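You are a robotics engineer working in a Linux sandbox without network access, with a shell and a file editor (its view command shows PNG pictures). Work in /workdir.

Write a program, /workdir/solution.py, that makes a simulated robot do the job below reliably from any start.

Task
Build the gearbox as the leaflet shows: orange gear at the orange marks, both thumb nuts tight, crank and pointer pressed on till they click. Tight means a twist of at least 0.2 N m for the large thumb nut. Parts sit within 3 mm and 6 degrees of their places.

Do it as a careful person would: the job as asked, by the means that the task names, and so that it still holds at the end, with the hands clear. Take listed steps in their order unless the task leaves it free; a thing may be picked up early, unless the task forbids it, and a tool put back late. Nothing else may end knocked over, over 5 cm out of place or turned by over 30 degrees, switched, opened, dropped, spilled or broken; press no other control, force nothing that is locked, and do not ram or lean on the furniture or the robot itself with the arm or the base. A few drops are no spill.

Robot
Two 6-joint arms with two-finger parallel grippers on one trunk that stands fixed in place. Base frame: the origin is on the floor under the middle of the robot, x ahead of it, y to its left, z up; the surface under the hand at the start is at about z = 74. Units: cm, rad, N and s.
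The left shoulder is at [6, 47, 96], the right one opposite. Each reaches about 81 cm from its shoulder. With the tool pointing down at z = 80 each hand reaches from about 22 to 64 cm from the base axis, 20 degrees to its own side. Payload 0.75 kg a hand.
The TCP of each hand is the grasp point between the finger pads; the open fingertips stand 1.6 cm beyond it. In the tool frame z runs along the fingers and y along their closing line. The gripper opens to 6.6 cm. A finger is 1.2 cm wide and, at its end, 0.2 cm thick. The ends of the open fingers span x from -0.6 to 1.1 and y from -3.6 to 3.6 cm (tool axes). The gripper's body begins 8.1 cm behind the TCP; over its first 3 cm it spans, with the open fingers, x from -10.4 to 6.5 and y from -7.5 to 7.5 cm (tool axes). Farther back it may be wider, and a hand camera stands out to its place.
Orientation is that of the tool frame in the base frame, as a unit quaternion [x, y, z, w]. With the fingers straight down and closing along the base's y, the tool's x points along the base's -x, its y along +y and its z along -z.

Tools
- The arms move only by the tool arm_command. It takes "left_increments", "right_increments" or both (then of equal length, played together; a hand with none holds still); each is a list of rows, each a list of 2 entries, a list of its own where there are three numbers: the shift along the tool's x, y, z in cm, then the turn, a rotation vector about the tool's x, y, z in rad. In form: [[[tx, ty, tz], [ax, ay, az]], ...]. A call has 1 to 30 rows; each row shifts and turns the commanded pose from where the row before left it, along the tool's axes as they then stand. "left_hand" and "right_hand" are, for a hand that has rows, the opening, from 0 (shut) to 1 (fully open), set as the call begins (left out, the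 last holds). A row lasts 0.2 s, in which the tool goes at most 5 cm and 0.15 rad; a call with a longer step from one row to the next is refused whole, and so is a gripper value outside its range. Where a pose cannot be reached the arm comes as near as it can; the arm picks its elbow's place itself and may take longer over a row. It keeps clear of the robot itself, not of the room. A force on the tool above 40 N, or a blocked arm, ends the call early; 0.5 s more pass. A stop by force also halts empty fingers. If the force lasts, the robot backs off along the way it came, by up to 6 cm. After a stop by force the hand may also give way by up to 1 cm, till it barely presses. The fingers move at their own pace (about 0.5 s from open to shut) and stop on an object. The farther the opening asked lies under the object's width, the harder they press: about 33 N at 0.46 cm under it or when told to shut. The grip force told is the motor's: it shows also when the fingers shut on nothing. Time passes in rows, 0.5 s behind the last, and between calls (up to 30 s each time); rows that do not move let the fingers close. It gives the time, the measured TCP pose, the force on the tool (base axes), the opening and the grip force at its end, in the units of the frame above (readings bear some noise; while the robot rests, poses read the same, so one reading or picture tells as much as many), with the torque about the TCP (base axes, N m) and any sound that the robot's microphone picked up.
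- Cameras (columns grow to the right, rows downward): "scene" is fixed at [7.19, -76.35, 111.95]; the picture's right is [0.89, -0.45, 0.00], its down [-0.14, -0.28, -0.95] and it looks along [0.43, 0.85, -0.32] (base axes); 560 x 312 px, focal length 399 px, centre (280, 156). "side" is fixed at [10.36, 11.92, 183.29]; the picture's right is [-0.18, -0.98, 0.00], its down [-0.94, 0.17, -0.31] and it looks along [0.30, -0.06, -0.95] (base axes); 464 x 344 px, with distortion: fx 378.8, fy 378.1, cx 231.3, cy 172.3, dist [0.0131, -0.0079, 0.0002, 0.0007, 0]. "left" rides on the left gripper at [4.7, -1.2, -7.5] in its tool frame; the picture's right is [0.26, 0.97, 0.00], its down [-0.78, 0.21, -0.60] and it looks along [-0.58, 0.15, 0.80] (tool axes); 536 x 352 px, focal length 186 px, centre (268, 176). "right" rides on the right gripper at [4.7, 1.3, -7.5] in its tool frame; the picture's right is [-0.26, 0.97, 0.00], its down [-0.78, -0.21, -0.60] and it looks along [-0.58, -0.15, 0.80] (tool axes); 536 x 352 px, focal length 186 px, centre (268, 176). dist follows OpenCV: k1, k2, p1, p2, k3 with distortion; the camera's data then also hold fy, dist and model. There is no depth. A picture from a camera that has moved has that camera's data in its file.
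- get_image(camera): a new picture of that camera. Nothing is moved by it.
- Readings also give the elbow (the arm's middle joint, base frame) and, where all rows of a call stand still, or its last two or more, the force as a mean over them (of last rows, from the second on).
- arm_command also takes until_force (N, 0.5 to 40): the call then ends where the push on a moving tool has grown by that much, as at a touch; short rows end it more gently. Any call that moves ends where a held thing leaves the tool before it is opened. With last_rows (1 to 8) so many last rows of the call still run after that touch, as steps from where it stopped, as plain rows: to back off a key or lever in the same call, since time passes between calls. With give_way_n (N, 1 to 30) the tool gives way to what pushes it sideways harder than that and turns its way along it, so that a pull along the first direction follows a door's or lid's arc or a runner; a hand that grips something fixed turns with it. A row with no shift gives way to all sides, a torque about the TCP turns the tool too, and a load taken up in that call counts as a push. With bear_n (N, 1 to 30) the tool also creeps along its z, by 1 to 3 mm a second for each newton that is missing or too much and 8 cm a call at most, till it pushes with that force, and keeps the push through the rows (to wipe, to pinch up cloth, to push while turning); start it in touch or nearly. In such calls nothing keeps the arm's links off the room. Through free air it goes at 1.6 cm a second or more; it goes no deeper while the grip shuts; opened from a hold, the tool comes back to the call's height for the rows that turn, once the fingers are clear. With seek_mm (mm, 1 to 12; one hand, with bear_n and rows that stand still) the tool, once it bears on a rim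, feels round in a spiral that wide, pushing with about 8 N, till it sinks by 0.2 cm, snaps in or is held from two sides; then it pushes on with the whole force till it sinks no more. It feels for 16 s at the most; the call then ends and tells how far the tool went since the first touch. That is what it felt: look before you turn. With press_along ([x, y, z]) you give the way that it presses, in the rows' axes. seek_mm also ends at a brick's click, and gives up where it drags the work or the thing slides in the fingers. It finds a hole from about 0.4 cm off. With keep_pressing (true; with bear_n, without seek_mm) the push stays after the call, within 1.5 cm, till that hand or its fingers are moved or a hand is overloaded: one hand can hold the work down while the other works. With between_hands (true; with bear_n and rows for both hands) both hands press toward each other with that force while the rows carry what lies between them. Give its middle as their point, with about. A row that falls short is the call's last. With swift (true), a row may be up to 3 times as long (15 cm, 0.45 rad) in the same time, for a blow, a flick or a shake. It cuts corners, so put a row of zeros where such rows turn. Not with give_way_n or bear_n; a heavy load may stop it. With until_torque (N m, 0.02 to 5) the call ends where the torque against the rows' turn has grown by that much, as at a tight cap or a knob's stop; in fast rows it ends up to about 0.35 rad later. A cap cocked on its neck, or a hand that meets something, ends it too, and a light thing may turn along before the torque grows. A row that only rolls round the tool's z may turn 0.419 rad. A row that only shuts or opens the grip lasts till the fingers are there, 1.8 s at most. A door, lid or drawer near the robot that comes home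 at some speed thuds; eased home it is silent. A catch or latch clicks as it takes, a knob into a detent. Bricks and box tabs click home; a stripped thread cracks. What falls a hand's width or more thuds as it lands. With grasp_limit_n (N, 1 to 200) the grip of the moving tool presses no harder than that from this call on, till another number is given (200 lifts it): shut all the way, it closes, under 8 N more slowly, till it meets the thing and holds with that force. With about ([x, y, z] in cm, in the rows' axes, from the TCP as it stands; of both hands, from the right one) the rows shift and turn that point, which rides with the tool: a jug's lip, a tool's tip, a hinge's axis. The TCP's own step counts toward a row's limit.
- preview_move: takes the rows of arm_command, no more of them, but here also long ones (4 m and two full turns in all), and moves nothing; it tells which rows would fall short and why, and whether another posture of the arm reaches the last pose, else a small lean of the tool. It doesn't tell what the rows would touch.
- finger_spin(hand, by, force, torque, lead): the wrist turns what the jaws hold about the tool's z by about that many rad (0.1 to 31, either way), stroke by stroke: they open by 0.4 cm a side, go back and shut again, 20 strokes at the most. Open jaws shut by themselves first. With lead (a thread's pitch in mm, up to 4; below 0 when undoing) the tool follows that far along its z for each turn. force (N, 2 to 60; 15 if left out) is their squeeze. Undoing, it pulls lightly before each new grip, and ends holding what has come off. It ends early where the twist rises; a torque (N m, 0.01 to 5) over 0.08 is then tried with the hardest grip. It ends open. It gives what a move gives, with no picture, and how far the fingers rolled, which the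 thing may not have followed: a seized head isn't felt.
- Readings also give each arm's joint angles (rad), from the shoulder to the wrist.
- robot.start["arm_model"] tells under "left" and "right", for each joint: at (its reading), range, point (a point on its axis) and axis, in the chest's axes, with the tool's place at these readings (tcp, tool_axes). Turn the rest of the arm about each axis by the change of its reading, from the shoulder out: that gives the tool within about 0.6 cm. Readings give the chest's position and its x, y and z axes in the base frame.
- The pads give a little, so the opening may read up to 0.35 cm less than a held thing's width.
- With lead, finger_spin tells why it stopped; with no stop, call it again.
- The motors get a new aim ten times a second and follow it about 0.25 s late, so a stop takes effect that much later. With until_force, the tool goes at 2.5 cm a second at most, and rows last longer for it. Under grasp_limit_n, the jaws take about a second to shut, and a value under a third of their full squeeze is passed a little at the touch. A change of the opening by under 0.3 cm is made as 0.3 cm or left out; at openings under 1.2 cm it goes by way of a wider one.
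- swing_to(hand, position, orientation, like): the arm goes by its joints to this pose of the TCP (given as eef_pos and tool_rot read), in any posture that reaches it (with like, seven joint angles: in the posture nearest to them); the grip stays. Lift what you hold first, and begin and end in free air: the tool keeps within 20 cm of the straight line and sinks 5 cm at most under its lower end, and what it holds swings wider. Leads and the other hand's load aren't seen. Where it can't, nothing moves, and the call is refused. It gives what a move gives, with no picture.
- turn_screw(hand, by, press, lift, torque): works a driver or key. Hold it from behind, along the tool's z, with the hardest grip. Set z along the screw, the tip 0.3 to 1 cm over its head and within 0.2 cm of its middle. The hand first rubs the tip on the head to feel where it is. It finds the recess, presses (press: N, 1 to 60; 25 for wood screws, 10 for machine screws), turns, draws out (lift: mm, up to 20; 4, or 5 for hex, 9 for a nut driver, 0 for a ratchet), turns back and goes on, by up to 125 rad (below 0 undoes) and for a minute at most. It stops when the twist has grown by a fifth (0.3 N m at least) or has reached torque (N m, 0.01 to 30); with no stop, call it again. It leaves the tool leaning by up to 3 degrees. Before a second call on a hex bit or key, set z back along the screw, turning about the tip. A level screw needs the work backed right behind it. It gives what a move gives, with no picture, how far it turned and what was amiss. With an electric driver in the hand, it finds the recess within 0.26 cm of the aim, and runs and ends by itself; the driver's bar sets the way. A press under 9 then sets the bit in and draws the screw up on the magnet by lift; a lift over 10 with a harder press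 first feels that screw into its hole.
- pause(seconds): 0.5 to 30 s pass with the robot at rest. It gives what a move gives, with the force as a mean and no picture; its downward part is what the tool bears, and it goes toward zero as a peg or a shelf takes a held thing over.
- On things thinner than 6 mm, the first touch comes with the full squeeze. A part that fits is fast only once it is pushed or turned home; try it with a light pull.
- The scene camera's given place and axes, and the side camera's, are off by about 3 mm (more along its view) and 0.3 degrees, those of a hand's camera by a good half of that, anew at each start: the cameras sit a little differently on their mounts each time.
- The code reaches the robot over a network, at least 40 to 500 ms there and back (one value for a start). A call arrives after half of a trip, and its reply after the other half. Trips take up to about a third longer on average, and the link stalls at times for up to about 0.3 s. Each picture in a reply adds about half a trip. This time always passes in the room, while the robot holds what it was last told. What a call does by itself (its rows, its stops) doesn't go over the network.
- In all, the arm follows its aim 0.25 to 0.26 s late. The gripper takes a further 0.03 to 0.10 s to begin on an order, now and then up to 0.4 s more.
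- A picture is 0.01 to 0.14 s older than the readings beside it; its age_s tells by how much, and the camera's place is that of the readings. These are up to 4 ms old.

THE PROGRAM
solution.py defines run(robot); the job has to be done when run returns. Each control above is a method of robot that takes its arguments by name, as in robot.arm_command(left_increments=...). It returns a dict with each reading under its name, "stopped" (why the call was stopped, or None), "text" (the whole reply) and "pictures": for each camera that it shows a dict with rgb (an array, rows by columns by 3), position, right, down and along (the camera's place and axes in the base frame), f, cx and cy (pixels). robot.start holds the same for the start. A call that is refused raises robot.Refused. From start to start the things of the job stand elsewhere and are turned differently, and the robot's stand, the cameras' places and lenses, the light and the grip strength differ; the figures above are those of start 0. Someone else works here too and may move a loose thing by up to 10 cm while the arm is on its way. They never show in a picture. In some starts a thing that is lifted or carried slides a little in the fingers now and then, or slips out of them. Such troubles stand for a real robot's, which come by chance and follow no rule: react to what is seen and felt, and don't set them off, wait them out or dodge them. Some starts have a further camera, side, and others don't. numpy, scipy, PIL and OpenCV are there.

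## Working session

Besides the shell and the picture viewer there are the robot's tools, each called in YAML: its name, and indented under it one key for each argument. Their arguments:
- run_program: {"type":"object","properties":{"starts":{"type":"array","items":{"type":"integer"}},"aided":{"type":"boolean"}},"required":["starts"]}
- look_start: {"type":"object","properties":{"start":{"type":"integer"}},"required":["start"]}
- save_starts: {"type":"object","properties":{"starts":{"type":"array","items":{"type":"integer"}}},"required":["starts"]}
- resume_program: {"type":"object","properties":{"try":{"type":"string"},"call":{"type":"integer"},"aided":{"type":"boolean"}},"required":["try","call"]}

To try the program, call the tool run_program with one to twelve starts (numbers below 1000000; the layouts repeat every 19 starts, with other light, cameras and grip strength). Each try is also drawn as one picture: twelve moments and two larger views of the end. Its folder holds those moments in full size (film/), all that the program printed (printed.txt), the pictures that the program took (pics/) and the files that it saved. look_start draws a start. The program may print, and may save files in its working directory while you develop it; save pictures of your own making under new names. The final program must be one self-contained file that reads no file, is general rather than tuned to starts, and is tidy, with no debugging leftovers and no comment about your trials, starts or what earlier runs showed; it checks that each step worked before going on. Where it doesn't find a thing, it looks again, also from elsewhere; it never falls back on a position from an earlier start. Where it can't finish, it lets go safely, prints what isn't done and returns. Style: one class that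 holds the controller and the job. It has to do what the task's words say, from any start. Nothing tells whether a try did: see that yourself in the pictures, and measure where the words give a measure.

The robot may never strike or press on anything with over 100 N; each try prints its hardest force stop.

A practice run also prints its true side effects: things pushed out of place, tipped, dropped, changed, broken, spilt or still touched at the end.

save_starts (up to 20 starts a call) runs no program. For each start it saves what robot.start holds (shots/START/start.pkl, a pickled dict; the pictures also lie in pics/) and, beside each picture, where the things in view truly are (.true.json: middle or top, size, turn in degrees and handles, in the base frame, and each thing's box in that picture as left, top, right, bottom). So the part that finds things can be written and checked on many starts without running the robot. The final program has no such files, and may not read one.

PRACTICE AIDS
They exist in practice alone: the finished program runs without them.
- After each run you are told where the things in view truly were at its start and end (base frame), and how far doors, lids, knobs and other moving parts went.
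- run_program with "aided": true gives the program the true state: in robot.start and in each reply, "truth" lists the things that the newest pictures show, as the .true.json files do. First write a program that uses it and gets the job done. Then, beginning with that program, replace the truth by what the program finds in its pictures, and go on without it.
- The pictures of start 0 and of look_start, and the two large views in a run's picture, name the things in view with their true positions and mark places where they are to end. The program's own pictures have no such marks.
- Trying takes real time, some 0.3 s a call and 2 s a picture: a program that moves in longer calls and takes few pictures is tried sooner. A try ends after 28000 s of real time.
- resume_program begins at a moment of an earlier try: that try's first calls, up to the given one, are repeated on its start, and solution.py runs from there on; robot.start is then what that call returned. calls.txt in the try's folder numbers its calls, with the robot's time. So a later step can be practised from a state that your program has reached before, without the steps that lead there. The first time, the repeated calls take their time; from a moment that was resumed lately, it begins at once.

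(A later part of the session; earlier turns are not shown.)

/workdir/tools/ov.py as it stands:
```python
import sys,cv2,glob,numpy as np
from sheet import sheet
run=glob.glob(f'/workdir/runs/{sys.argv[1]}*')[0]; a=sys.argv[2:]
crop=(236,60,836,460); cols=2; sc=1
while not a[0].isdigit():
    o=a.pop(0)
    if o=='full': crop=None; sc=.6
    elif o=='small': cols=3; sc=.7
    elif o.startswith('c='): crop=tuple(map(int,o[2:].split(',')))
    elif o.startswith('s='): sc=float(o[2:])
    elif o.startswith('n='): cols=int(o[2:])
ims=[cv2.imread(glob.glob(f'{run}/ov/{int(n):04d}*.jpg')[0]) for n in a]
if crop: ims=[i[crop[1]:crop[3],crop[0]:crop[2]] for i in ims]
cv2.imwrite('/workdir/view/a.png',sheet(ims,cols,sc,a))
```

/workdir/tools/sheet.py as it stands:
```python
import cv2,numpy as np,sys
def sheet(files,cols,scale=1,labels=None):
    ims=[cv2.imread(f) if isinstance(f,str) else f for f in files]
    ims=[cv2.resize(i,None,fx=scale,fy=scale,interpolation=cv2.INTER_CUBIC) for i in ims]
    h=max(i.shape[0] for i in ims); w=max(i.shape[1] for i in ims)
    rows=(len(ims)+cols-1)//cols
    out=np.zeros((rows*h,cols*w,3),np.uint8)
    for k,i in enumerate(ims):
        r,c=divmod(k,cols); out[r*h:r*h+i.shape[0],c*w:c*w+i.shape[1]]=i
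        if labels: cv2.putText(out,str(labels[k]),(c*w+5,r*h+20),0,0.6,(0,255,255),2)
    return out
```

```bash
cd /workdir/runs/039_start107; n=$(grep -n "=== STEP 14" log.txt | cut -d: -f1); tail -n +$n log.txt | cut -c1-210 | head -120
```

```text
[908 1432s] === STEP 14 bearing
[908 1432s] TAKE bearing right cost 2.43 grip 22.0 final True at [ 54.6 -28.8  75.3] tilt 0
[909 1439s]   move l n=27 err [ 0.8 -0.7 -0.6] F [ 3. -1.  0.] push 0.0 
[910 1444s]   move r n=22 err [-2.6  3.3 -1. ] F [ 0. -0.  2.] push 0.0 
[911 1444s]   look r 
[912 1446s]   move r n=7 err [-3.3  1.2 -2. ] F [-0. -0.  1.] push 0.0 
[913 1446s]   look r 
[914 1447s]   move r n=2 err [-3.   0.9 -2.5] F [-3. -1.  0.] push 0.0 
[915 1447s]   look r 
[916 1448s]   move r n=2 err [-2.8  0.6 -2.5] F [-1. -0. -2.] push 0.0 
[917 1448s]   look r 
[918 1449s]   move r n=2 err [-2.6  0.6 -2.4] F [-2. -1. -0.] push 0.0 
[919 1449s]   look r 
[920 1450s]   move r n=3 err [-1.4  1.9 -0.5] F [-2. -0.  1.] push 0.0 
[921 1452s]   move r n=2 err [-1.6  1.7 -1. ] F [-3. -2.  1.] push 0.0 
[922 1452s]   move r n=2 err [-1.5  1.3 -1.3] F [-1. -1.  1.] push 0.0 
[923 1453s]   move r n=2 err [-1.5  1.4 -1.3] F [-1. -1. -1.] push 0.0 
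[924 1453s]   look r 
[925 1454s]   move r n=2 err [-2.1  1.1 -2. ] F [-3. -1.  2.] push 0.0 
[926 1456s]   move r n=2 err [-1.7  1.1 -1.8] F [-0. -0.  2.] push 0.0 
[927 1456s]   move r n=2 err [-2.5  0.7 -2. ] F [-2. -0.  0.] push 0.0 
[928 1457s]   move r n=2 err [-2.3  0.7 -1.7] F [-3. -2.  1.] push 0.0 
[930 1460s]   move r n=7 err [1.7 0.8 1.3] F [ 3.  1. -2.] push 0.0 part [33.82  2.49  3.57] [ 0.01 -0.02]
[931 1460s]   look r bear:1.0
[931 1460s]   in hand [ 0.26 -0.03  0.18] [-0.01  0.  ] open 2.48
[932 1466s]   move r n=23 err [-5.1 -0.2 -1.6] F [-1. -1.  1.] push 0.0 part [ 6.03 -0.57 11.95] [-0.    0.01]
[933 1466s]   look r brid:0.6 bear:1.0
[934 1468s]   move r n=4 err [-4.7  1.2 -3.1] F [5. 4. 5.] push 0.0 part [ 6.01 -0.42 10.33] [0. 0.]
[935 1468s]   look r brid:0.5 bear:1.0
[936 1469s]   move r n=3 err [-4.1 -1.2 -0.5] F [-6. -5. -0.] push 0.0 part [ 6.21 -0.29 10.6 ] [ 0. -0.]
[937 1469s]   look r brid:0.5 bear:1.0
[938 1470s]   move r n=2 err [-3.8 -1.3 -0.6] F [-6. -6. -1.] push 0.0 part [ 6.21 -0.25 10.59] [0.01 0.  ]
[939 1470s]   look r brid:0.5 bear:1.0
[940 1472s]   move r n=2 err [-2.  -2.4 -0.6] F [-6. -6. -1.] push 0.0 part [ 6.36 -0.05 10.59] [-0.  0.]
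[941 1472s]   look r brid:0.5 bear:1.0
[942 1473s]   move r n=5 err [-3.7  0.8  3.5] F [-4. -5.  3.] push 0.0 part [ 6.02 -0.19 10.25] [ 0.01 -0.01]
[943 1475s]   move r n=3 err [-0.4 -1.7  2.8] F [-0. -1.  8.] push 4.0 part [ 6.17 -0.02 10.25] [ 0.   -0.02]
[943 1475s]   work 0 0.1
[944 1477s]   move r n=9 err [-4.6 -2.3  0.7] F [-4. -4.  4.] push 4.0 part [ 6.24 -0.48 10.29] [-0.   -0.01]
[945 1478s]   move r n=4 err [-2.3 -5.4  2.1] F [-5. -3.  8.] push 7.5 part [ 6.47  0.05 10.25] [-0.02 -0.02]
[945 1478s]   work 0 0.1
[946 1481s]   move r n=9 err [-4.2 -2.4  0.2] F [5. 2. 9.] push 7.5 part [ 6.14 -0.18 10.24] [-0.01 -0.01]
[947 1482s]   move r n=4 err [-2.9 -6.2  2. ] F [-0.  2. 12.] push 11.0 part [ 6.5   0.08 10.2 ] [-0.03 -0.03]
[947 1482s]   work 0 0.1
[948 1484s]   move r n=9 err [-5.  -5.2  0.1] F [-5. -5. 10.] push 11.0 part [ 6.38 -0.19 10.2 ] [-0.02 -0.01]
[949 1486s]   move r n=4 err [-3.3 -6.1  2.4] F [-4. -3. 13.] push 12.0 part [ 6.33  0.03 10.16] [-0.02 -0.01]
[949 1486s]   work 0 0.1
[950 1488s]   move r n=9 err [-4.8 -4.7 -0.1] F [-3. -2. 11.] push 12.0 part [ 6.19 -0.12 10.14] [-0.02 -0.01]
[951 1490s]   move r n=4 err [-1.1 -4.   2.5] F [-4. -3. 11.] push 12.0 part [ 6.09  0.27 10.12] [-0.01 -0.02]
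[951 1490s]   work 0 0.1
[952 1492s]   move r n=9 err [-4.5 -5.4 -0.3] F [-1.  0. 12.] push 12.0 part [ 6.24 -0.09 10.06] [-0.02 -0.01]
[953 1494s]   move r n=4 err [-3.3 -4.3  2.4] F [ 2.  2. 12.] push 12.0 part [ 6.13  0.03 10.08] [-0.02 -0.01]
[953 1494s]   work 0 0.1
[954 1496s]   move r n=9 err [-5.  -4.5 -0.3] F [-0. -2. 12.] push 12.0 part [ 6.16 -0.14 10.03] [-0.02 -0.01]
[955 1497s]   move r n=4 err [-4.6 -5.5  1.9] F [-4. -2. 12.] push 12.0 part [ 6.26 -0.09 10.04] [-0.02 -0.01]
[955 1497s]   work 0 0.1
[956 1500s]   move r n=9 err [-5.5 -4.   0.2] F [ 2.  2. 11.] push 12.0 part [ 6.1  -0.2  10.04] [-0.02 -0.01]
[956 1500s] PRESSED bearing in base [ 6.1  -0.2  10.04] axis [-0.018 -0.009] | est [51.55 -1.03 84.43] | true ([51.6, -1.0, 84.7], 4, [84.2, 85.2])
[957 1500s]   look r brid:0.5 bear:1.0
[957 1500s] RELEASE bearing in base [ 5.99 -0.13 10.13] axis [ 0.029 -0.038] | est [51.58 -0.94 84.53] | true ([51.6, -1.0, 84.7], 4, [84.2, 85.2])
[958 1501s]   move r n=3 err [-2.  -3.   0.3] F [-1. -1.  1.] push 3.0 tip [ 6.31 -0.37 10.52]
[960 1503s]   move r n=3 err [-1.4 -1.1  1.7] F [ 1.  1. -2.] push 0.0 
[961 1503s]   look r gree:0.6 brid:0.6 bear:0.0
[961 1503s] LOSE bearing
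[961 1503s] PRINT Setback: the bearing is not where it was; trying again.
[962 1504s]   move r n=2 err [-0.7 -0.2  4. ] F [ 4.  2. -1.] push 0.0 
[963 1508s]   move r n=16 err [-3.6  0.1  1. ] F [ 4.  6. -0.] push 0.0 
[964 1508s]   look r gree:0.7 slee:0.6 slee:0.1
[965 1513s]   move r n=17 err [-2.8  1.2  1.9] F [-1. -0. -2.] push 0.0 
[966 1513s]   look r brid:0.6
[966 1513s]   REFIT bearing [0.   0.   2.75] [0. 0. 0.]
[967 1516s]   move r n=10 err [-4.4  0.7 -0.9] F [-4. -5. -0.] push 0.0 
[968 1516s]   look r brid:0.6
[969 1520s]   move r n=17 err [-2.2  1.3  3.6] F [-0. -1.  1.] push 0.0 
[970 1520s]   look r yell:0.7 gree:0.6 slee:0.6
[970 1520s]   REFIT bearing [0.   0.   0.75] [0. 0. 0.]
[970 1520s] LOSE bearing
[970 1520s] RETRY bearing lost True stayed False
[971 1524s]   move r n=13 err [-2.7 -0.4  0.4] F [3. 5. 0.] push 0.0 
[972 1524s]   look r blue:0.7 yell:0.7 brid:0.6
[973 1528s]   move r n=13 err [-3.   0.2 -1.1] F [-3. -3. -0.] push 0.0 
[974 1528s]   look r brid:0.7
[974 1528s] CAND bearing []
[975 1531s]   move r n=13 err [-4.6 -2.  -0.9] F [ 2.  1. -1.] push 0.0 
[976 1531s]   look r oran:0.5 blue:0.6 yell:0.7 brid:0.7 bear:0.5
[977 1535s]   move r n=13 err [-3.3  0.8 -1.4] F [-5. -3. -1.] push 0.0 
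[978 1535s]   look r slee:0.1
[979 1537s]   move r n=8 err [-1.5  0.6  2.7] F [ 2.  1. -1.] push 0.0 
[980 1537s]   look r brid:0.6
[981 1542s]   move r n=20 err [-0.1 -2.2  0.3] F [2. 1. 1.] push 0.0 
[982 1547s]   move l n=21 err [ 0.5 -2.7  0.2] F [-2.  2. -1.] push 0.0 
[983 1547s]   look l oran:0.7 blue:0.7 yell:0.7 gree:0.7 brid:0.7
[983 1547s] CAND bearing []
[984 1550s]   move l n=11 err [-0.9  1.4  1.8] F [ 2. -4.  0.] push 0.0 
[985 1550s]   look l brid:0.7
[986 1554s]   move l n=13 err [ 0.5  0.8 -0.4] F [-3.  1. -1.] push 0.0 
[987 1554s]   look l brid:0.7
[988 1557s]   move l n=10 err [ 0.5  1.4 -1. ] F [-5.  3. -1.] push 0.0 
[989 1557s]   look l 
[990 1560s]   move l n=10 err [-0.8  0.3 -1.4] F [ 6. -1.  0.] push 0.0 
[991 1560s]   look l 
[992 1563s]   move l n=10 err [-0.9  2.1 -0.2] F [5. 1. 0.] push 0.0 
[993 1563s]   look l 
[994 1566s]   move l n=12 err [-0.1 -0.   0.9] F [ 4. -0.  0.] push 0.0 
[995 1566s]   look l 
[996 1570s]   move l n=13 err [ 0.4  0.2 -0.6] F [3. 1. 0.] push 0.0 
[997 1570s]   look l 
[998 1573s]   move l n=12 err [-0.1 -0.6 -0.3] F [ 3. -0.  1.] push 0.0 
[999 1573s]   look l 
[1000 1577s]   move l n=15 err [ 1.2 -0.2 -0.1] F [-1.  1. -1.] push 0.0 
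[1001 1577s]   look l 
[1002 1580s]   move l n=14 err [-0.2 -1.  -1.1] F [ 2. -1.  0.] push 0.0 
[1003 1586s]   move r n=23 err [-3.7 -1.4 -1.4] F [-2. -4. -1.] push 0.0 
[1004 1586s]   look r brid:0.7
[1005 1589s]   move r n=12 err [-3.1  0.1 -1.8] F [-4. -3. -1.] push 0.0 
[1006 1589s]   look r brid:0.7
[1007 1591s]   move r n=7 err [-1.  -0.4  0.3] F [-4. -2. -1.] push 0.0 
[1008 1591s]   look r slee:0.0
[1009 1594s]   move r n=9 err [-0.6  1.4 -4.1] F [-4. -1. -1.] push 0.0 
[1010 1594s]   look r 
```

```bash
cd /workdir/tools; python ov.py 039_start107 c=336,60,736,400 n=3 931 935 941 957 961 964 966 968 970
```

```text
(no output)
```

View /workdir/view/a.png

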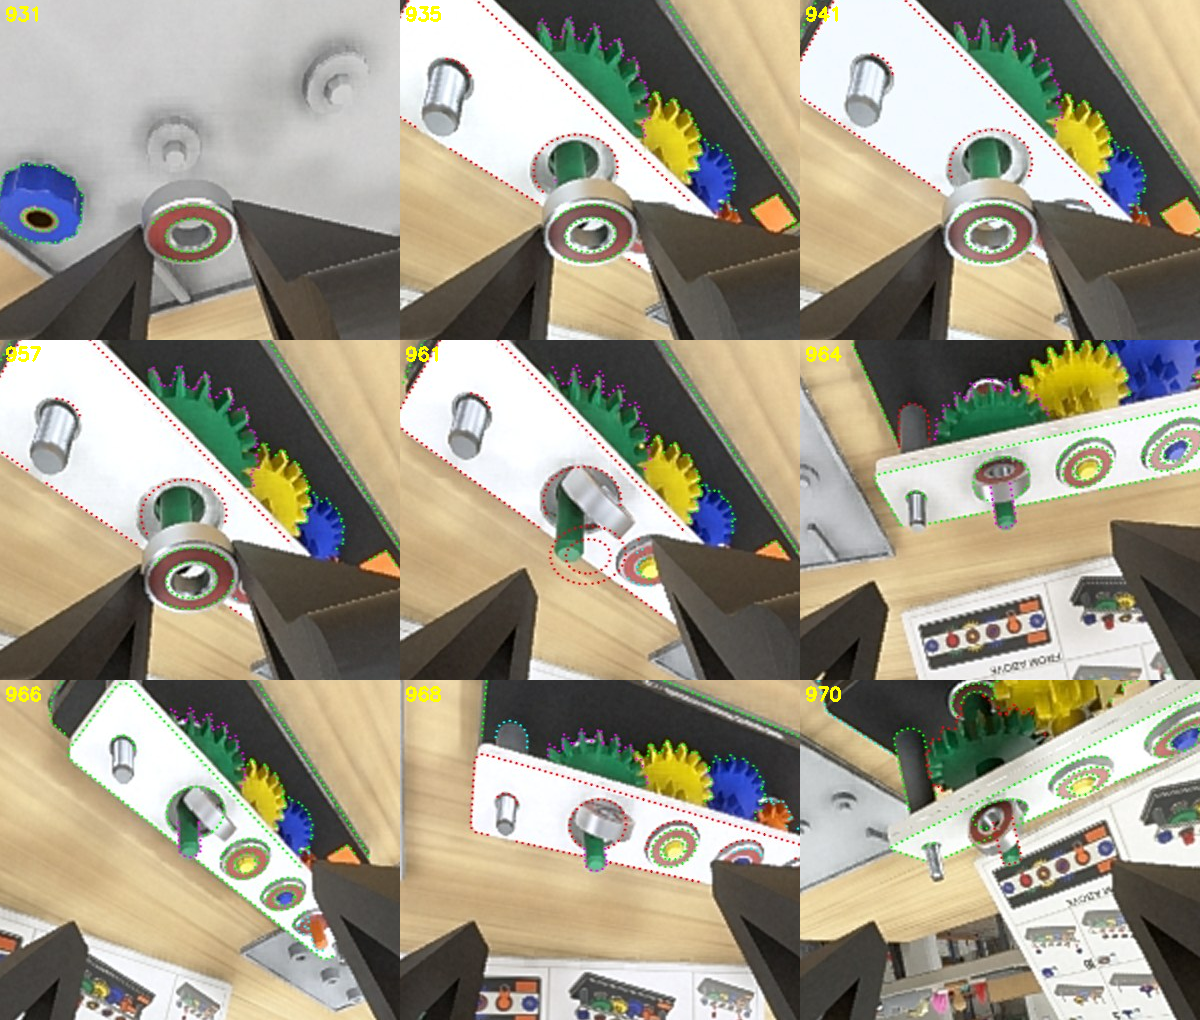

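```bash
cd /workdir/runs; for d in 03[5-9]_*; do awk -v d=$d '/=== STEP/{step=$5} step>=11&&step<=14&&/RELEASE bearing/{gsub(/\[ +/,"[");print d,step,$0}' $d/log.txt; done | sed -E 's/RELEASE bearing in base//; s/\| est.*true/true/; s/ +/ /g' | awk '{print}' | cut -c1-110 | sort -k2,2n | head -130
```

```text
035_start81 11 [528 968s] [-5.79 -0.13 9.89] axis [-0.027 0.006] true ([45.8, 7.0, 84.2], 2, [83.7, 84.6])
039_start104 11 [498 886s] [-5.78 -0.16 9.88] axis [-0.002 -0.002] true ([45.0, -0.4, 84.2], 1, [83.7, 84.6])
039_start106 11 [662 1082s] [-5.94 -0.11 9.86] axis [-0.001 0.001] true ([55.3, 15.2, 84.2], 1, [83.8, 84.7])
039_start107 11 [672 1107s] [8.75 -14.7 -0.01] axis [0.005 -0.009] true ([37.2, -3.7, 74.4], 0, [74.0, 74.8])
039_start107 11 [700 1148s] [-5.91 0.07 9.97] axis [-0.006 0.023] true ([52.0, 10.9, 84.4], 2, [83.9, 84.8])
039_start108 11 [577 1192s] [-5.96 0.23 9.9 ] axis [0.001 -0.012] true ([43.4, 0.3, 84.3], 1, [83.8, 84.7])
039_start109 11 [821 1370s] [6.39 -12.21 -0.01] axis [0.005 -0.006] true ([32.2, -3.9, 74.4], 0, [74.0, 74.8])
039_start109 11 [855 1421s] [-6.08 -0.08 9.87] axis [-0.002 0.021] true ([43.9, 9.0, 84.2], 1, [83.8, 84.6])
039_start110 11 [557 968s] [9.05 -15.8 -0.02] axis [0.005 -0.006] true ([31.9, -3.6, 74.4], 0, [74.0, 74.8])
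039_start110 11 [587 1015s] [-6. -0.01 10.03] axis [-0. -0.006] true ([49.3, 9.3, 84.4], 0, [83.9, 84.8])
039_start111 11 [642 1203s] [13.83 -16.02 0.04] axis [0.001 -0.005] true ([32.2, -3.9, 74.4], 0, [74.0, 74.8])
039_start111 11 [669 1245s] [-5.85 -0.08 9.98] axis [-0.01 0. ] true ([46.9, 16.6, 84.4], 2, [83.9, 84.8])
039_start112 11 [686 1123s] [4.02 -10.16 0.02] axis [0.002 -0.007] true ([37.4, 2.4, 74.4], 0, [74.0, 74.8])
039_start112 11 [715 1162s] [-5.92 -0.32 9.94] axis [-0.009 0.006] true ([48.1, 11.2, 84.3], 1, [83.9, 84.7])
039_start113 11 [519 890s] [4.85 -17.16 0.11] axis [0.003 -0.004] true ([31.7, -4.0, 74.4], 0, [74.0, 74.8])
039_start113 11 [551 938s] [-5.94 -0.17 9.92] axis [-0.007 -0.004] true ([48.8, 6.9, 84.3], 1, [83.8, 84.7])
039_start114 11 [617 1122s] [-5.98 -0.14 9.96] axis [-0.011 -0.002] true ([42.4, 10.2, 84.3], 1, [83.8, 84.7])
039_start115 11 [717 1325s] [2.92 -14.06 0.07] axis [0.012 -0.014] true ([31.9, 2.1, 74.5], 2, [74.0, 74.9])
039_start115 11 [748 1378s] [-6.06 -0.18 9.99] axis [-0.035 -0.096] true ([44.1, 13.2, 84.4], 15, [83.6, 85.1]
035_start81 12 [624 1118s] [-1.91 -0.11 7.95] axis [-0.005 0.028] true ([45.8, 3.2, 82.3], 1, [81.8, 82.7])
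039_start104 12 [560 964s] [-2.03 0.01 7.77] axis [0.011 0.013] true ([45.3, -4.2, 82.1], 1, [81.7, 82.5])
039_start106 12 [710 1139s] [18.39 -18.2 -0.09] axis [0.007 -0.008] true ([31.7, -3.8, 74.4], 0, [74.0, 74.8])
039_start106 12 [745 1197s] [-2. -0.04 8.03] axis [-0.001 0.012] true ([54.3, 11.4, 82.4], 1, [81.9, 82.8])
039_start107 12 [758 1223s] [8.64 -14.85 -0. ] axis [0.008 -0.009] true ([37.2, -3.6, 74.4], 0, [74.0, 74.8])
039_start107 12 [790 1273s] [-1.97 -0.04 7.99] axis [-0.027 -0.036] true ([51.9, 7.1, 82.4], 3, [81.9, 82.8])
039_start108 12 [652 1307s] [-1.99 -0.05 7.99] axis [0.006 0.001] true ([43.6, -3.6, 82.3], 2, [81.8, 82.7])
039_start109 12 [927 1517s] [-2.14 0.05 8.09] axis [0.007 0.012] true ([44.0, 5.0, 82.5], 1, [82.1, 82.9])
039_start110 12 [643 1087s] [8.69 -15.77 -0.03] axis [0.003 -0.003] true ([31.9, -3.6, 74.4], 0, [74.0, 74.8])
039_start110 12 [685 1154s] [-2. -0.09 7.94] axis [-0.016 0.013] true ([48.6, 5.4, 82.3], 2, [81.9, 82.8])
039_start111 12 [729 1327s] [13.58 -15.93 0.02] axis [0.008 -0.01 ] true ([32.3, -3.7, 74.4], 0, [74.0, 74.8])
039_start111 12 [780 1444s] [-2. 0. 8.07] axis [-0.016 -0.028] true ([47.2, 12.7, 82.4], 3, [81.9, 82.9])
039_start112 12 [781 1245s] [10.55 -14.61 0.06] axis [0.002 -0.007] true ([32.3, -3.7, 74.4], 0, [74.0, 74.8])
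039_start112 12 [815 1298s] [-2.06 -0.06 8.11] axis [-0.015 0.005] true ([48.0, 7.3, 82.5], 1, [82.0, 82.9])
039_start113 12 [630 1049s] [-2.01 -0.08 8. ] axis [-0.012 0.034] true ([48.9, 3.0, 82.3], 2, [81.9, 82.8])
039_start114 12 [707 1246s] [-2.01 -0.1 8.03] axis [0.051 -0.023] true ([42.9, 6.2, 82.3], 4, [81.8, 82.9])
039_start115 12 [808 1460s] [3.05 -14.14 -0.02] axis [0.001 -0.004] true ([31.8, 2.0, 74.4], 0, [74.0, 74.8])
039_start115 12 [844 1525s] [-2.23 0.05 8.02] axis [-0.004 -0.006] true ([44.8, 9.4, 82.5], 1, [82.1, 83.0])
035_start81 13 [700 1245s] [2.04 -0.04 8.02] axis [-0.033 0.019] true ([45.9, -0.7, 82.3], 2, [81.8, 82.8])
039_start104 13 [617 1041s] [2.07 -0.01 7.91] axis [0.008 -0.01 ] true ([45.4, -8.2, 82.2], 1, [81.8, 82.7])
039_start106 13 [796 1265s] [17.21 -13.47 -0.06] axis [0.002 -0.004] true ([36.6, -4.0, 74.4], 1, [74.0, 74.8]
039_start106 13 [827 1312s] [2.03 -0.11 7.97] axis [-0.035 0.021] true ([53.3, 7.5, 82.3], 3, [81.8, 82.8])
039_start107 13 [845 1346s] [2.13 -0.05 8.08] axis [-0.028 -0.036] true ([51.8, 2.9, 82.4], 2, [82.0, 82.9])
039_start108 13 [715 1408s] [2.03 -0.02 8.08] axis [0.012 -0.007] true ([44.1, -7.6, 82.4], 1, [82.0, 82.8])
039_start109 13 [992 1616s] [2.1 -0.12 8.01] axis [0.006 0.023] true ([43.9, 0.8, 82.4], 1, [81.9, 82.8])
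039_start110 13 [755 1254s] [2.03 -0.03 7.93] axis [0.028 -0.01 ] true ([48.2, 1.3, 82.4], 1, [81.9, 82.8])
039_start111 13 [843 1549s] [2.06 -0.09 8.02] axis [-0.074 0.009] true ([47.3, 8.6, 82.4], 6, [81.8, 83.0])
039_start112 13 [888 1397s] [2.07 -0.06 8.03] axis [-0.014 -0.001] true ([47.5, 3.2, 82.4], 1, [82.0, 82.8])
039_start113 13 [698 1155s] [1.94 -0.04 7.85] axis [0.026 0.005] true ([48.9, -1.0, 82.2], 2, [81.7, 82.7])
039_start114 13 [769 1348s] [2.03 -0.04 8.02] axis [0.016 -0.001] true ([43.5, 2.3, 82.4], 1, [82.0, 82.8])
039_start115 13 [913 1632s] [2. -0.21 7.95] axis [0.036 0.085] true ([45.2, 5.2, 82.4], 5, [81.8, 82.9])
035_start81 14 [797 1378s] [6.13 -0.07 9.83] axis [-0.008 -0.003] true ([45.9, -4.9, 84.3], 1, [83.9, 84.7])
039_start104 14 [664 1102s] [5.88 -0.01 9.87] axis [0.008 0.009] true ([45.5, -12.1, 84.3], 1, [83.8, 84.7])
039_start106 14 [887 1406s] [6.15 -0.15 10. ] axis [0.311 -0.179] true ([52.0, 3.3, 84.4], 21, [83.4, 85.5])
039_start107 14 [957 1500s] [5.99 -0.13 10.13] axis [0.029 -0.038] true ([51.6, -1.0, 84.7], 4, [84.2, 85.2])
039_start108 14 [761 1477s] [5.87 0.14 9.85] axis [0.007 0.005] true ([44.6, -11.4, 84.2], 1, [83.8, 84.7])
039_start109 14 [1057 1698s] [5.97 -0.21 9.94] axis [-0.003 0.022] true ([44.0, -3.0, 84.3], 0, [83.8, 84.7])
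039_start110 14 [816 1340s] [6.08 -0.23 9.93] axis [0.003 0.007] true ([47.6, -2.6, 84.3], 0, [83.9, 84.7])
039_start111 14 [897 1638s] [6.21 -0.07 9.8 ] axis [0. 0.003] true ([47.5, 4.4, 84.3], 1, [83.8, 84.7])
039_start112 14 [945 1479s] [6.19 -0.13 9.94] axis [0.003 -0.009] true ([47.0, -0.8, 84.2], 1, [83.8, 84.7])
039_start113 14 [763 1247s] [6.16 -0.27 9.9 ] axis [-0.017 0.015] true ([48.7, -5.2, 84.2], 0, [83.8, 84.7])
039_start114 14 [833 1452s] [6.21 -0.08 9.92] axis [-0.022 0.011] true ([44.0, -1.9, 84.3], 2, [83.8, 84.7])
039_start115 14 [967 1722s] [6.01 0.02 9.94] axis [-0.003 -0. ] true ([46.1, 1.2, 84.4], 1, [83.9, 84.8])awk: fatal: cannot open file `036_start77/log.txt' for reading: No such file or directory
```

```bash
cd /workdir/tools; cat sheet.py; cat > mv.py <<'E'
import sys,cv2,glob,numpy as np
from sheet import sheet
# mv.py c=.. s=.. n=.. RUN:CALL ...
a=sys.argv[1:]; crop=(436,200,636,400); cols=6; sc=1
while '=' in a[0]:
    o=a.pop(0)
    if o.startswith('c='): crop=tuple(map(int,o[2:].split(',')))
    elif o.startswith('s='): sc=float(o[2:])
    elif o.startswith('n='): cols=int(o[2:])
ims=[]
for x in a:
    r,n=x.split(':'); run=glob.glob(f'/workdir/runs/*{r}')[-1] if '_' in r else sorted(glob.glob(f'/workdir/runs/*_start{r}'))[-1]
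    i=cv2.imread(glob.glob(f'{run}/ov/{int(n):04d}*.jpg')[0]); ims.append(i[crop[1]:crop[3],crop[0]:crop[2]])
cv2.imwrite('/workdir/view/a.png',sheet(ims,cols,sc,a))
E
python mv.py 104:498 106:662 107:700 108:577 109:855 110:587 111:669 112:715 113:551 114:617 115:748 104:664 106:887 107:957 108:761 109:1057 110:816 111:897 112:945 113:763 114:833 115:967 109:927 112:815
```

```text
import cv2,numpy as np,sys
def sheet(files,cols,scale=1,labels=None):
    ims=[cv2.imread(f) if isinstance(f,str) else f for f in files]
    ims=[cv2.resize(i,None,fx=scale,fy=scale,interpolation=cv2.INTER_CUBIC) for i in ims]
    h=max(i.shape[0] for i in ims); w=max(i.shape[1] for i in ims)
    rows=(len(ims)+cols-1)//cols
    out=np.zeros((rows*h,cols*w,3),np.uint8)
    for k,i in enumerate(ims):
        r,c=divmod(k,cols); out[r*h:r*h+i.shape[0],c*w:c*w+i.shape[1]]=i
        if labels: cv2.putText(out,str(labels[k]),(c*w+5,r*h+20),0,0.6,(0,255,255),2)
    return out
```

View /workdir/view/a.png

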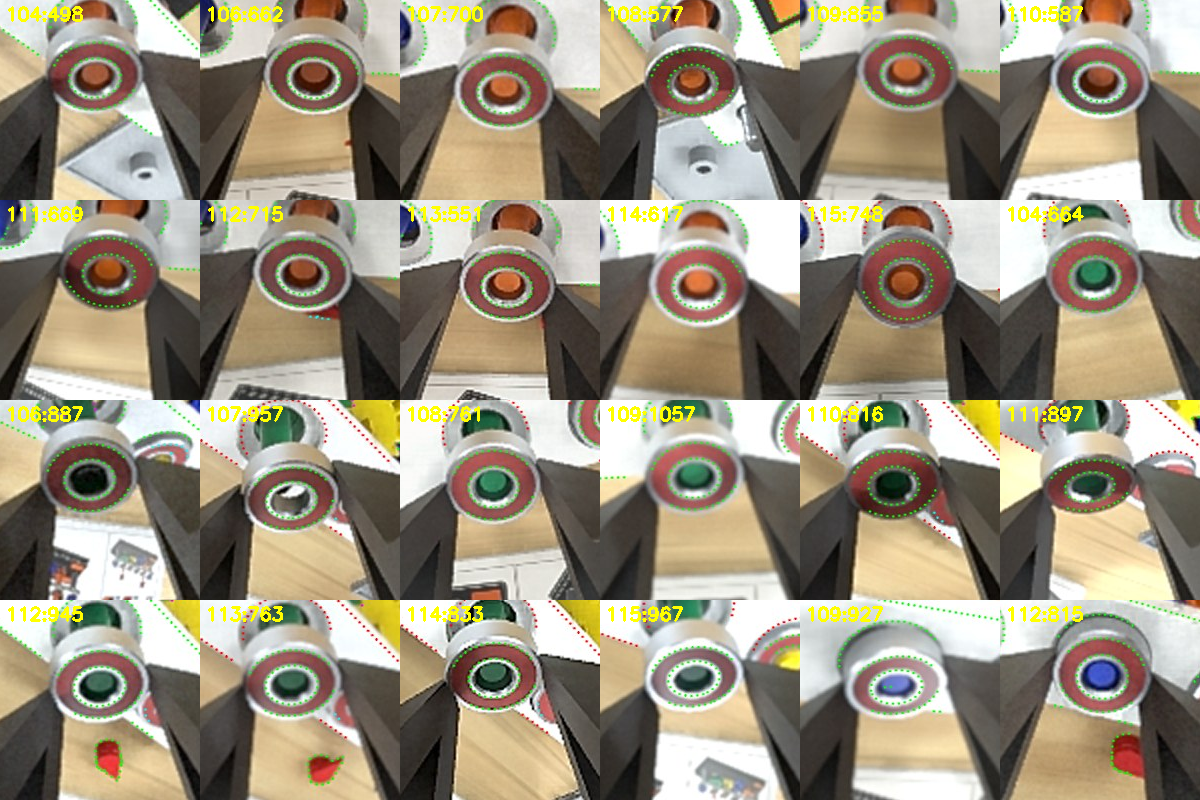

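```bash
cd /workdir/runs/039_start104; n=$(grep -n "=== STEP 18" log.txt | cut -d: -f1); tail -n +$n log.txt | sed -E 's/^\[([0-9]+) [0-9]+s\] +/\1 /; s/ +/ /g; s/\[ /[/g; s/push 0.0//' | cut -c1-170 | head -70; grep -h PRINT ../039_*/log.txt | sed -E 's/^\[[^]]*\] //' | sort | uniq -c | sort -rn
```

```text
999 === STEP 18 crank
999 TAKE crank left cost 5.16 grip 58.0 final True at [33.7 16. 74.9] tilt 96
1000 move r n=22 err [0.8 -0.5 0.1] F [3. 1. 1.]  
1001 move l n=27 err [1.7 -2.2 0.5] F [-0. -0. 0.]  
1002 look l 
1003 move l n=8 err [2.6 -2.4 -0.3] F [-3. 4. 0.]  
1004 look l 
1005 move l n=2 err [2.9 -2.4 1.1] F [3. -3. -2.]  
1006 look l 
1007 move l n=2 err [3.6 -2.2 1.8] F [4. -3. -2.]  
1008 look l 
1009 move l n=2 err [2.5 -1.1 0.1] F [-0. 1. 1.]  
1010 look l 
1011 move l n=4 err [0.3 0.5 -1.4] F [-2. 4. 2.]  
1012 move l n=2 err [1.3 -0.6 0.5] F [-1. 0. -2.]  
1013 move l n=2 err [2.2 -1.3 0.7] F [2. -3. -2.]  
1014 move l n=2 err [2.9 -2.2 1.4] F [3. -3. -2.]  
1015 look l 
1016 move l n=2 err [3.2 -1.8 1.5] F [3. -2. -2.]  
1017 move l n=2 err [2.6 -2.6 2.1] F [0. -0. 0.]  
1018 move l n=2 err [2.6 -1.7 0.4] F [2. -2. -2.]  
1019 move l n=2 err [2.3 -1.3 1.7] F [4. -3. -2.]  
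1021 move l n=7 err [1.5 -2.1 1.2] F [2. -3. -3.]  part [-22.27 -12.35 3.71] [0.43 0.9 ]
1022 look l cran:0.9
1022 in hand [-0.03 -0.19 -0.23] [0.01 -0.01] open 3.92
1024 move l n=27 err [3.1 -0.2 0.6] F [0. 1. 0.]  part [-5.95 0.31 12.16] [0.01 -0. ]
1025 look l cran:0.9
1026 move l n=4 err [3.1 -0.5 -0.5] F [1. 1. 0.]  part [-5.94 0.22 10.55] [0.01 -0. ]
1027 look l cran:0.9 brid:0.3
1028 move l n=2 err [2.6 -1.4 1.8] F [2. -5. -1.]  part [-5.84 0.2 10.78] [0. -0.]
1029 look l cran:0.9 brid:0.2
1030 move l n=2 err [2.5 -1.4 1.4] F [3. -5. -2.]  part [-5.85 0.19 10.74] [0.01 -0. ]
1031 look l cran:0.9 brid:0.2
1032 move l n=2 err [2.5 -1.3 1.4] F [1. -3. -2.]  part [-5.86 0.2 10.74] [0. -0.]
1033 look l cran:0.9 brid:0.2
1034 move l n=6 err [2.7 -2.3 5.3] F [0. -1. 3.]  part [-5.76 0.26 10.4 ] [0. -0.02]
1035 move l n=3 err [2.3 -0.8 2.9] F [4. -1. 13.] push 4.0 part [-5.84 0.16 10.36] [-0.04 0.01]
1035 work 0 0.1
1036 move l n=9 err [2.1 -0.3 0.7] F [1. -3. 3.] push 4.0 part [-5.9 0.14 10.38] [-0.03 0.01]
1037 !! arm_command stopped in row 4 (left hand): the held thing left the tool; the commanded pose is now the measured one {'heard': 'thud', 'stopped in row 4 (left hand)
1037 LOSE crank
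1037 Traceback (most recent call last):
 File "/workdir/tools/hooks.py", line 88, in press
 try: return super().press(put,*a,**k)
 ~~~~~~~~~~~~~^^^^^^^^^^^^
 File "/tmp/gb.py", line 1713, in press
 if not self.move(hand, aim, 2., push=-force * UP):
 ~~~~~~~~~^^^^^^^^^^^^^^^^^^^^^^^^^^^^^^^^^
 File "/tmp/gb.py", line 969, in move
 return self.follow(hand, self.line(hand, self.pose_of(hand), goal, speed), **options)
 ~~~~~~~~~~~^^^^^^^^^^^^^^^^^^^^^^^^^^^^^^^^^^^^^^^^^^^^^^^^^^^^^^^^^^^^^^^^^^^
 File "/workdir/tools/hooks.py", line 23, in follow
 e=hand.error[:6]+hand.error[6:]; was=hand.synced; r=super().follow(hand,path,opening,**o)
 ~~~~~~~~~~~~~~^^^^^^^^^^^^^^^^^^^^^^^
 File "/tmp/gb.py", line 940, in follow
 done = self.send(hand, poses, opening, **options)
 File "/tmp/gb.py", line 921, in send
 self.dropped(hand)
 ~~~~~~~~~~~~^^^^^^
 File "/tmp/gb.py", line 1557, in dropped
 raise Setback(f'the {part.name} slipped out of the fingers')
gb.Setback: the crank slipped out of the fingers

During handling of the above exception, another exception occurred:

Traceback (most recent call last):
 File "/workdir/tools/hooks.py", line 104, in run_steps
 n=s.ncall; s.log('=== STEP',k,step.parts[0].name); s.nut=None; s.fit(step)
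 ~~~~~^^^^^^
 File "/tmp/gb.py", line 2107, in fit
     10 PRINT Setback: the bearing is not where it was; trying again.
```

```bash
cd /workdir/runs; for s in 108 110 111 114 115 104; do echo "--- $s"; awk '/=== STEP 17/{p=1} p' 039_start$s/log.txt | grep -E "STEP|TAKE|PRINT|RELEASE|PRESSED|DONE|TAMP|heard|END" | sed -E 's/^\[([0-9]+) [0-9]+s\] +/\1 /; s/ +/ /g; s/\[ /[/g; s/\| est.*//' | cut -c1-120; done
```

```text
--- 108
992 === STEP 17 pointer
992 TAKE pointer left cost 4.18 grip 36.0 final True at [52.6 3.5 74.8] tilt 2
1012 PRESSED pointer in base [5.95 0.06 9.39] axis [-0.005 -0.001] 
1017 PRESSED pointer in base [5.93 0.12 9.3 ] axis [-0.025 -0.018] 
1018 RELEASE pointer in base [6. 0.13 9.35] axis [-0.058 -0.031] 
1025 TAMP [np.float64(10.0), np.float64(14.0), np.float64(18.0), np.float64(22.0), np.float64(26.0)] 0.0 tilt 0
1037 !! arm_command None {'heard': 'snap'} 
1043 DONE 17 in 51 calls sup 0.86 pointer in base [5.92 0.03 9.31] axis [-0.007 0.001] 
1043 === STEP 18 crank
1043 TAKE crank left cost 8.19 grip -78.0 final True at [30.8 4.9 74.8] tilt 96
1069 PRESSED crank in base [-6.08 -0.04 9.45] axis [0.009 -0.009] 
1076 !! arm_command None {'heard': 'snap'} 
1076 PRESSED crank in base [-6.42 0.09 8.98] axis [0.074 -0.077] 
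1077 RELEASE crank in base [-6.18 -0.05 9.2 ] axis [0.003 -0.04 ] 
1081 DONE 18 in 38 calls sup 0.8 crank in base [-6.1 -0.03 9.29] axis [0.015 -0.018] 
1084 END []
--- 110
1145 === STEP 17 pointer
1145 TAKE pointer right cost 3.27 grip 36.0 final True at [59.4 -6.7 74.7] tilt 1
1165 PRESSED pointer in base [6.02 -0.01 9.36] axis [0.01 0.008] 
1171 PRESSED pointer in base [6.02 0. 9.21] axis [0.024 0.004] 
1172 RELEASE pointer in base [6.01 0.05 9.26] axis [0.047 -0.031] 
1179 TAMP [np.float64(10.0), np.float64(14.0), np.float64(18.0), np.float64(22.0), np.float64(26.0)] 0.0 tilt 15
1187 !! arm_command None {'heard': 'snap'} 
1193 DONE 17 in 48 calls sup 0.81 pointer in base [5.99 -0.01 9.09] axis [0.039 -0.023] 
1193 === STEP 18 crank
1193 TAKE crank left cost 5.41 grip 58.0 final True at [40.8 24.6 75.3] tilt 96
1222 PRESSED crank in base [-6.06 -0.07 9.43] axis [-0.04 0.022] 
1228 PRESSED crank in base [-5.75 -0.21 9.11] axis [-0.082 0.035] 
1229 RELEASE crank in base [-5.97 -0.02 9.4 ] axis [-0.001 -0.099] 
1236 TAMP [np.float64(10.0), np.float64(14.0), np.float64(18.0), np.float64(22.0), np.float64(26.0)] 0.0 tilt 8
1246 !! arm_command None {'heard': 'snap'} 
1252 DONE 18 in 59 calls sup 0.87 crank in base [-5.94 -0.08 9.39] axis [-0.016 -0.021] 
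1254 END ['a thumb nut resists, but the fingers slip on it early']
--- 111
1262 === STEP 17 pointer
1262 TAKE pointer left cost 0.23 grip 8.0 final True at [55.4 60.9 74.6] tilt 1
1280 PRESSED pointer in base [5.86 0. 9.3 ] axis [-0.001 0.005] 
1285 !! arm_command None {'heard': 'snap'} 
1285 PRESSED pointer in base [5.97 0.17 9.17] axis [-0.021 -0.01 ] 
1286 RELEASE pointer in base [5.94 0.16 9.15] axis [-0.023 -0.012] 
1290 DONE 17 in 28 calls sup 0.8 pointer in base [5.95 0.17 9.13] axis [-0.04 0.012] 
1290 === STEP 18 crank
1290 TAKE crank left cost 5.74 grip 58.0 final True at [27.4 26.6 74.8] tilt 96
1312 PRESSED crank in base [-6.11 -0.1 9.38] axis [-0.026 0.018] 
1315 !! arm_command None {'heard': 'snap'} 
1315 PRESSED crank in base [-6. -0.24 9.2 ] axis [-0.104 0.047] 
1316 RELEASE crank in base [-6.07 -0.15 9.29] axis [-0.053 -0.004] 
1320 DONE 18 in 30 calls sup 0.88 crank in base [-6.09 -0.1 9.24] axis [-0.015 0.006] 
1322 END []
--- 114
1110 === STEP 17 pointer
1110 TAKE pointer left cost 1.13 grip 22.0 final True at [54.6 56.9 74.9] tilt 1
1132 PRESSED pointer in base [6.05 0.1 9.23] axis [-0.005 -0.002] 
1139 !! arm_command None {'heard': 'snap'} 
1139 PRESSED pointer in base [6.01 0.07 9.08] axis [-0.039 -0.017] 
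1140 RELEASE pointer in base [6.06 0.08 9.12] axis [-0.058 -0.036] 
1144 DONE 17 in 34 calls sup 0.89 pointer in base [6.08 0.06 9.12] axis [-0.045 -0.029] 
1144 === STEP 18 crank
1144 TAKE crank left cost 8.37 grip -90.0 final False at [29.5 16.4 74.9] tilt 95
1165 RELEASE crank in base [-37.63 25.48 1.42] axis [0.754 -0.647] 
1168 TAKE crank left cost 5.23 grip -52.0 final True at [62.1 43.9 75.2] tilt 95
1187 PRESSED crank in base [-6.07 -0.09 9.38] axis [-0.026 0.017] 
1190 !! arm_command None {'heard': 'snap'} 
1190 PRESSED crank in base [-5.92 -0.2 9.27] axis [-0.092 0.084] 
1191 RELEASE crank in base [-5.99 -0.09 9.24] axis [-0.037 0.017] 
1195 DONE 18 in 51 calls sup 0.83 crank in base [-6. -0.07 9.28] axis [-0.011 0.016] 
1198 END []
--- 115
1317 === STEP 17 pointer
1317 TAKE pointer left cost 0.78 grip 15.0 final True at [45.6 38.7 75.2] tilt 0
1347 PRESSED pointer in base [5.99 0.04 9.35] axis [-0.002 0.007] 
1352 !! arm_command None {'heard': 'snap'} 
1352 PRESSED pointer in base [5.96 -0.02 9.19] axis [-0.002 0.018] 
1353 RELEASE pointer in base [5.96 -0.01 9.24] axis [-0.028 0.005] 
1357 DONE 17 in 40 calls sup 0.85 pointer in base [5.97 -0.02 9.23] axis [-0.027 -0.001] 
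1357 === STEP 18 crank
1357 TAKE crank left cost 6.01 grip -65.0 final True at [29. 13.2 74.8] tilt 95
1386 PRESSED crank in base [-6.05 -0.12 9.37] axis [-0.022 0.03 ] 
1389 !! arm_command None {'heard': 'snap'} 
1389 PRESSED crank in base [-5.96 -0.36 9.04] axis [-0.091 0.088] 
1390 RELEASE crank in base [-6.05 -0.15 9.16] axis [-0.057 0.003] 
1394 DONE 18 in 37 calls sup 0.85 crank in base [-6.03 -0.07 9.21] axis [-0.017 0.017] 
1397 END ['a thumb nut resists, but the fingers slip on it early']
--- 104
937 === STEP 17 pointer
937 TAKE pointer left cost 2.72 grip 0.0 final False at [28.5 31.8 74.7] tilt 1
963 RELEASE pointer in base [-9.69 -12.56 0.37] axis [-0.001 -0.005] 
966 TAKE pointer right cost 0.17 grip 8.0 final True at [32.3 2.1 75. ] tilt 2
988 PRESSED pointer in base [5.99 0.05 9.34] axis [0.004 -0.01 ] 
994 !! arm_command None {'heard': 'snap'} 
994 PRESSED pointer in base [5.98 0.08 9.19] axis [0.01 -0.022] 
995 RELEASE pointer in base [5.98 0.08 9.2 ] axis [0.019 -0.034] 
999 DONE 17 in 62 calls sup 0.87 pointer in base [5.96 0.13 9.2 ] axis [0.021 -0.016] 
999 === STEP 18 crank
999 TAKE crank left cost 5.16 grip 58.0 final True at [33.7 16. 74.9] tilt 96
1037 !! arm_command stopped in row 4 (left hand): the held thing left the tool; the commanded pose is now the measured o
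 n=s.ncall; s.log('=== STEP',k,step.parts[0].name); s.nut=None; s.fit(step)
 finally: s.pressed=None; s.tell(put.part,'PRESSED')
1041 END []
```

```bash
cd /workdir/runs; for s in 110 115; do echo "--- $s"; awk '/=== STEP 15/{p=1} /=== STEP 17/{p=0} p' 039_start$s/log.txt | grep -E "STEP|strokes|push 3.0|arm_command|DONE" | sed -E 's/^\[([0-9]+) [0-9]+s\] +/\1 /; s/ +/ /g; s/\[ /[/g; s/\| est.*//; s/err.*twist/twist/; s/the commanded pose.*//' | cut -c1-110; done
```

```text
--- 110
852 === STEP 15 thumb nut
899 strokes left [0. 200. 200.]
989 !! arm_command stopped in row 23 (left hand): the torque grew by the amount asked; 
999 move l n=3 twist 0.3 open 2.48 grip 32.4
1000 move l n=3 twist 0.3 open 2.52 grip 33.2
1001 move l n=3 twist 0.36 open 2.52 grip 32.9
1002 move l n=3 twist 0.41 open 2.52 grip 32.9
1003 move l n=3 twist 0.22 open 2.48 grip 33.0
1006 DONE 15 in 154 calls sup 0.89 thumb nut in base [-10.23 -0.16 8.11] axis [0.003 -0.004] 
1006 === STEP 16 thumb nut
1032 strokes right [0. 120. 200.]
1090 !! arm_command stopped in row 26 (right hand): the torque grew by the amount asked; 
1100 move r n=3 twist 0.27 open 2.52 grip 32.9
1101 move r n=3 twist 0.36 open 2.52 grip 32.9
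1102 move r n=3 twist 0.32 open 2.52 grip 33.2
1103 move r n=3 twist 0.21 open 2.52 grip 32.9
1104 move r n=3 twist 0.24 open 2.52 grip 33.8
1109 !! arm_command stopped in row 2 (right hand): the torque grew by the amount asked; 
1118 move r n=3 twist 0.28 open 2.52 grip 32.5
1119 move r n=3 twist 0.36 open 2.52 grip 33.0
1120 move r n=3 twist 0.33 open 2.52 grip 33.0
1121 move r n=3 twist 0.13 open 2.52 grip 33.1
1122 move r n=3 twist 0.26 open 2.52 grip 32.8
1129 !! arm_command stopped in row 2 (right hand): the torque grew by the amount asked; 
1138 move r n=3 twist 0.29 open 2.52 grip 33.2
1139 move r n=3 twist 0.32 open 2.52 grip 33.3
1140 move r n=3 twist 0.24 open 2.52 grip 33.1
1141 move r n=3 twist 0.2 open 2.52 grip 33.2
1142 move r n=3 twist 0.27 open 2.52 grip 33.1
1145 DONE 16 in 139 calls sup 0.87 thumb nut in base [10.13 -0.18 8.13] axis [0.001 -0.001] 
--- 115
1012 === STEP 15 thumb nut
1066 strokes left [0. 220. 200.]
1122 !! arm_command stopped in row 24 (left hand): the torque grew by the amount asked; 
1132 move l n=3 twist 0.26 open 2.5 grip 30.6
1133 move l n=3 twist 0.25 open 2.52 grip 30.7
1134 move l n=3 twist 0.28 open 2.52 grip 30.9
1135 move l n=3 twist 0.3 open 2.52 grip 30.8
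1136 move l n=3 twist 0.27 open 2.52 grip 30.9
1141 !! arm_command stopped in row 2 (left hand): the torque grew by the amount asked; 
1150 move l n=3 twist 0.27 open 2.5 grip 30.8
1151 move l n=3 twist 0.26 open 2.52 grip 30.9
1152 move l n=3 twist 0.34 open 2.52 grip 31.5
1153 move l n=3 twist 0.36 open 2.52 grip 31.0
1154 move l n=3 twist 0.3 open 2.52 grip 30.7
1157 DONE 15 in 145 calls sup 0.94 thumb nut in base [-10.2 -0.07 8.06] axis [0.004 -0.003] 
1157 === STEP 16 thumb nut
1179 strokes right [29. 170. 130.]
1265 !! arm_command stopped in row 12 (right hand): the torque grew by the amount asked; 
1274 move r n=3 twist 0.12 open 2.52 grip 30.6
1275 move r n=3 twist 0.23 open 2.52 grip 30.8
1276 move r n=3 twist 0.31 open 2.52 grip 30.7
1277 move r n=3 twist 0.34 open 2.5 grip 31.4
1278 move r n=3 twist 0.28 open 2.52 grip 31.3
1283 !! arm_command stopped in row 2 (right hand): the torque grew by the amount asked; 
1292 move r n=3 twist 0.25 open 2.52 grip 31.0
1293 move r n=3 twist 0.25 open 2.52 grip 30.6
1294 move r n=3 twist 0.29 open 2.5 grip 30.9
1295 move r n=3 twist 0.31 open 2.5 grip 30.6
1296 move r n=3 twist 0.31 open 2.52 grip 30.4
1301 !! arm_command stopped in row 2 (right hand): the torque grew by the amount asked; 
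1310 move r n=3 twist 0.2 open 2.52 grip 30.6
1311 move r n=3 twist 0.26 open 2.52 grip 30.4
1312 move r n=3 twist 0.3 open 2.5 grip 30.4
1313 move r n=3 twist 0.31 open 2.5 grip 31.4
1314 move r n=3 twist 0.32 open 2.52 grip 31.0
1317 DONE 16 in 160 calls sup 0.92 thumb nut in base [10.23 -0.03 8.18] axis [0.005 -0.001] 
```

```bash
cd /workdir/tools; grep -n "PRINT" ../runs/039_start109/log.txt | cut -c1-100; grep -n "PRINT" ../runs/039_start108/log.txt | cut -c1-100;  grep -n "PRINT" ../runs/039_start111/log.txt | cut -c1-100
```

```text
215:[180 378s] PRINT Setback: the bearing slipped out of the fingers; trying again.
691:[578 998s] PRINT Setback: the sleeve did not go down its stud; trying again.
796:[662 1141s] PRINT Setback: the sleeve did not go down its stud; trying again.
872:[725 1240s] PRINT Setback: the sleeve did not go down its stud; trying again.
315:[260 587s] PRINT Setback: the blue gear is not where it was; trying again.
489:[409 859s] PRINT Setback: the sleeve is not where it was; trying again.
507:[422 891s] PRINT Setback: the sleeve is not where it was; trying again.
523:[434 922s] PRINT Setback: the sleeve is not where it was; trying again.
539:[445 949s] PRINT Setback: the sleeve is not where it was; trying again.
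555:[457 978s] PRINT Setback: the sleeve is not where it was; trying again.
321:[263 596s] PRINT Setback: the bearing is not where it was; trying again.
404:[325 697s] PRINT Setback: the blue gear is not where it was; trying again.
694:[578 1102s] PRINT Setback: the bridge did not go over the studs; trying again.
874:[735 1344s] PRINT Setback: the bearing is not where it was; trying again.
```

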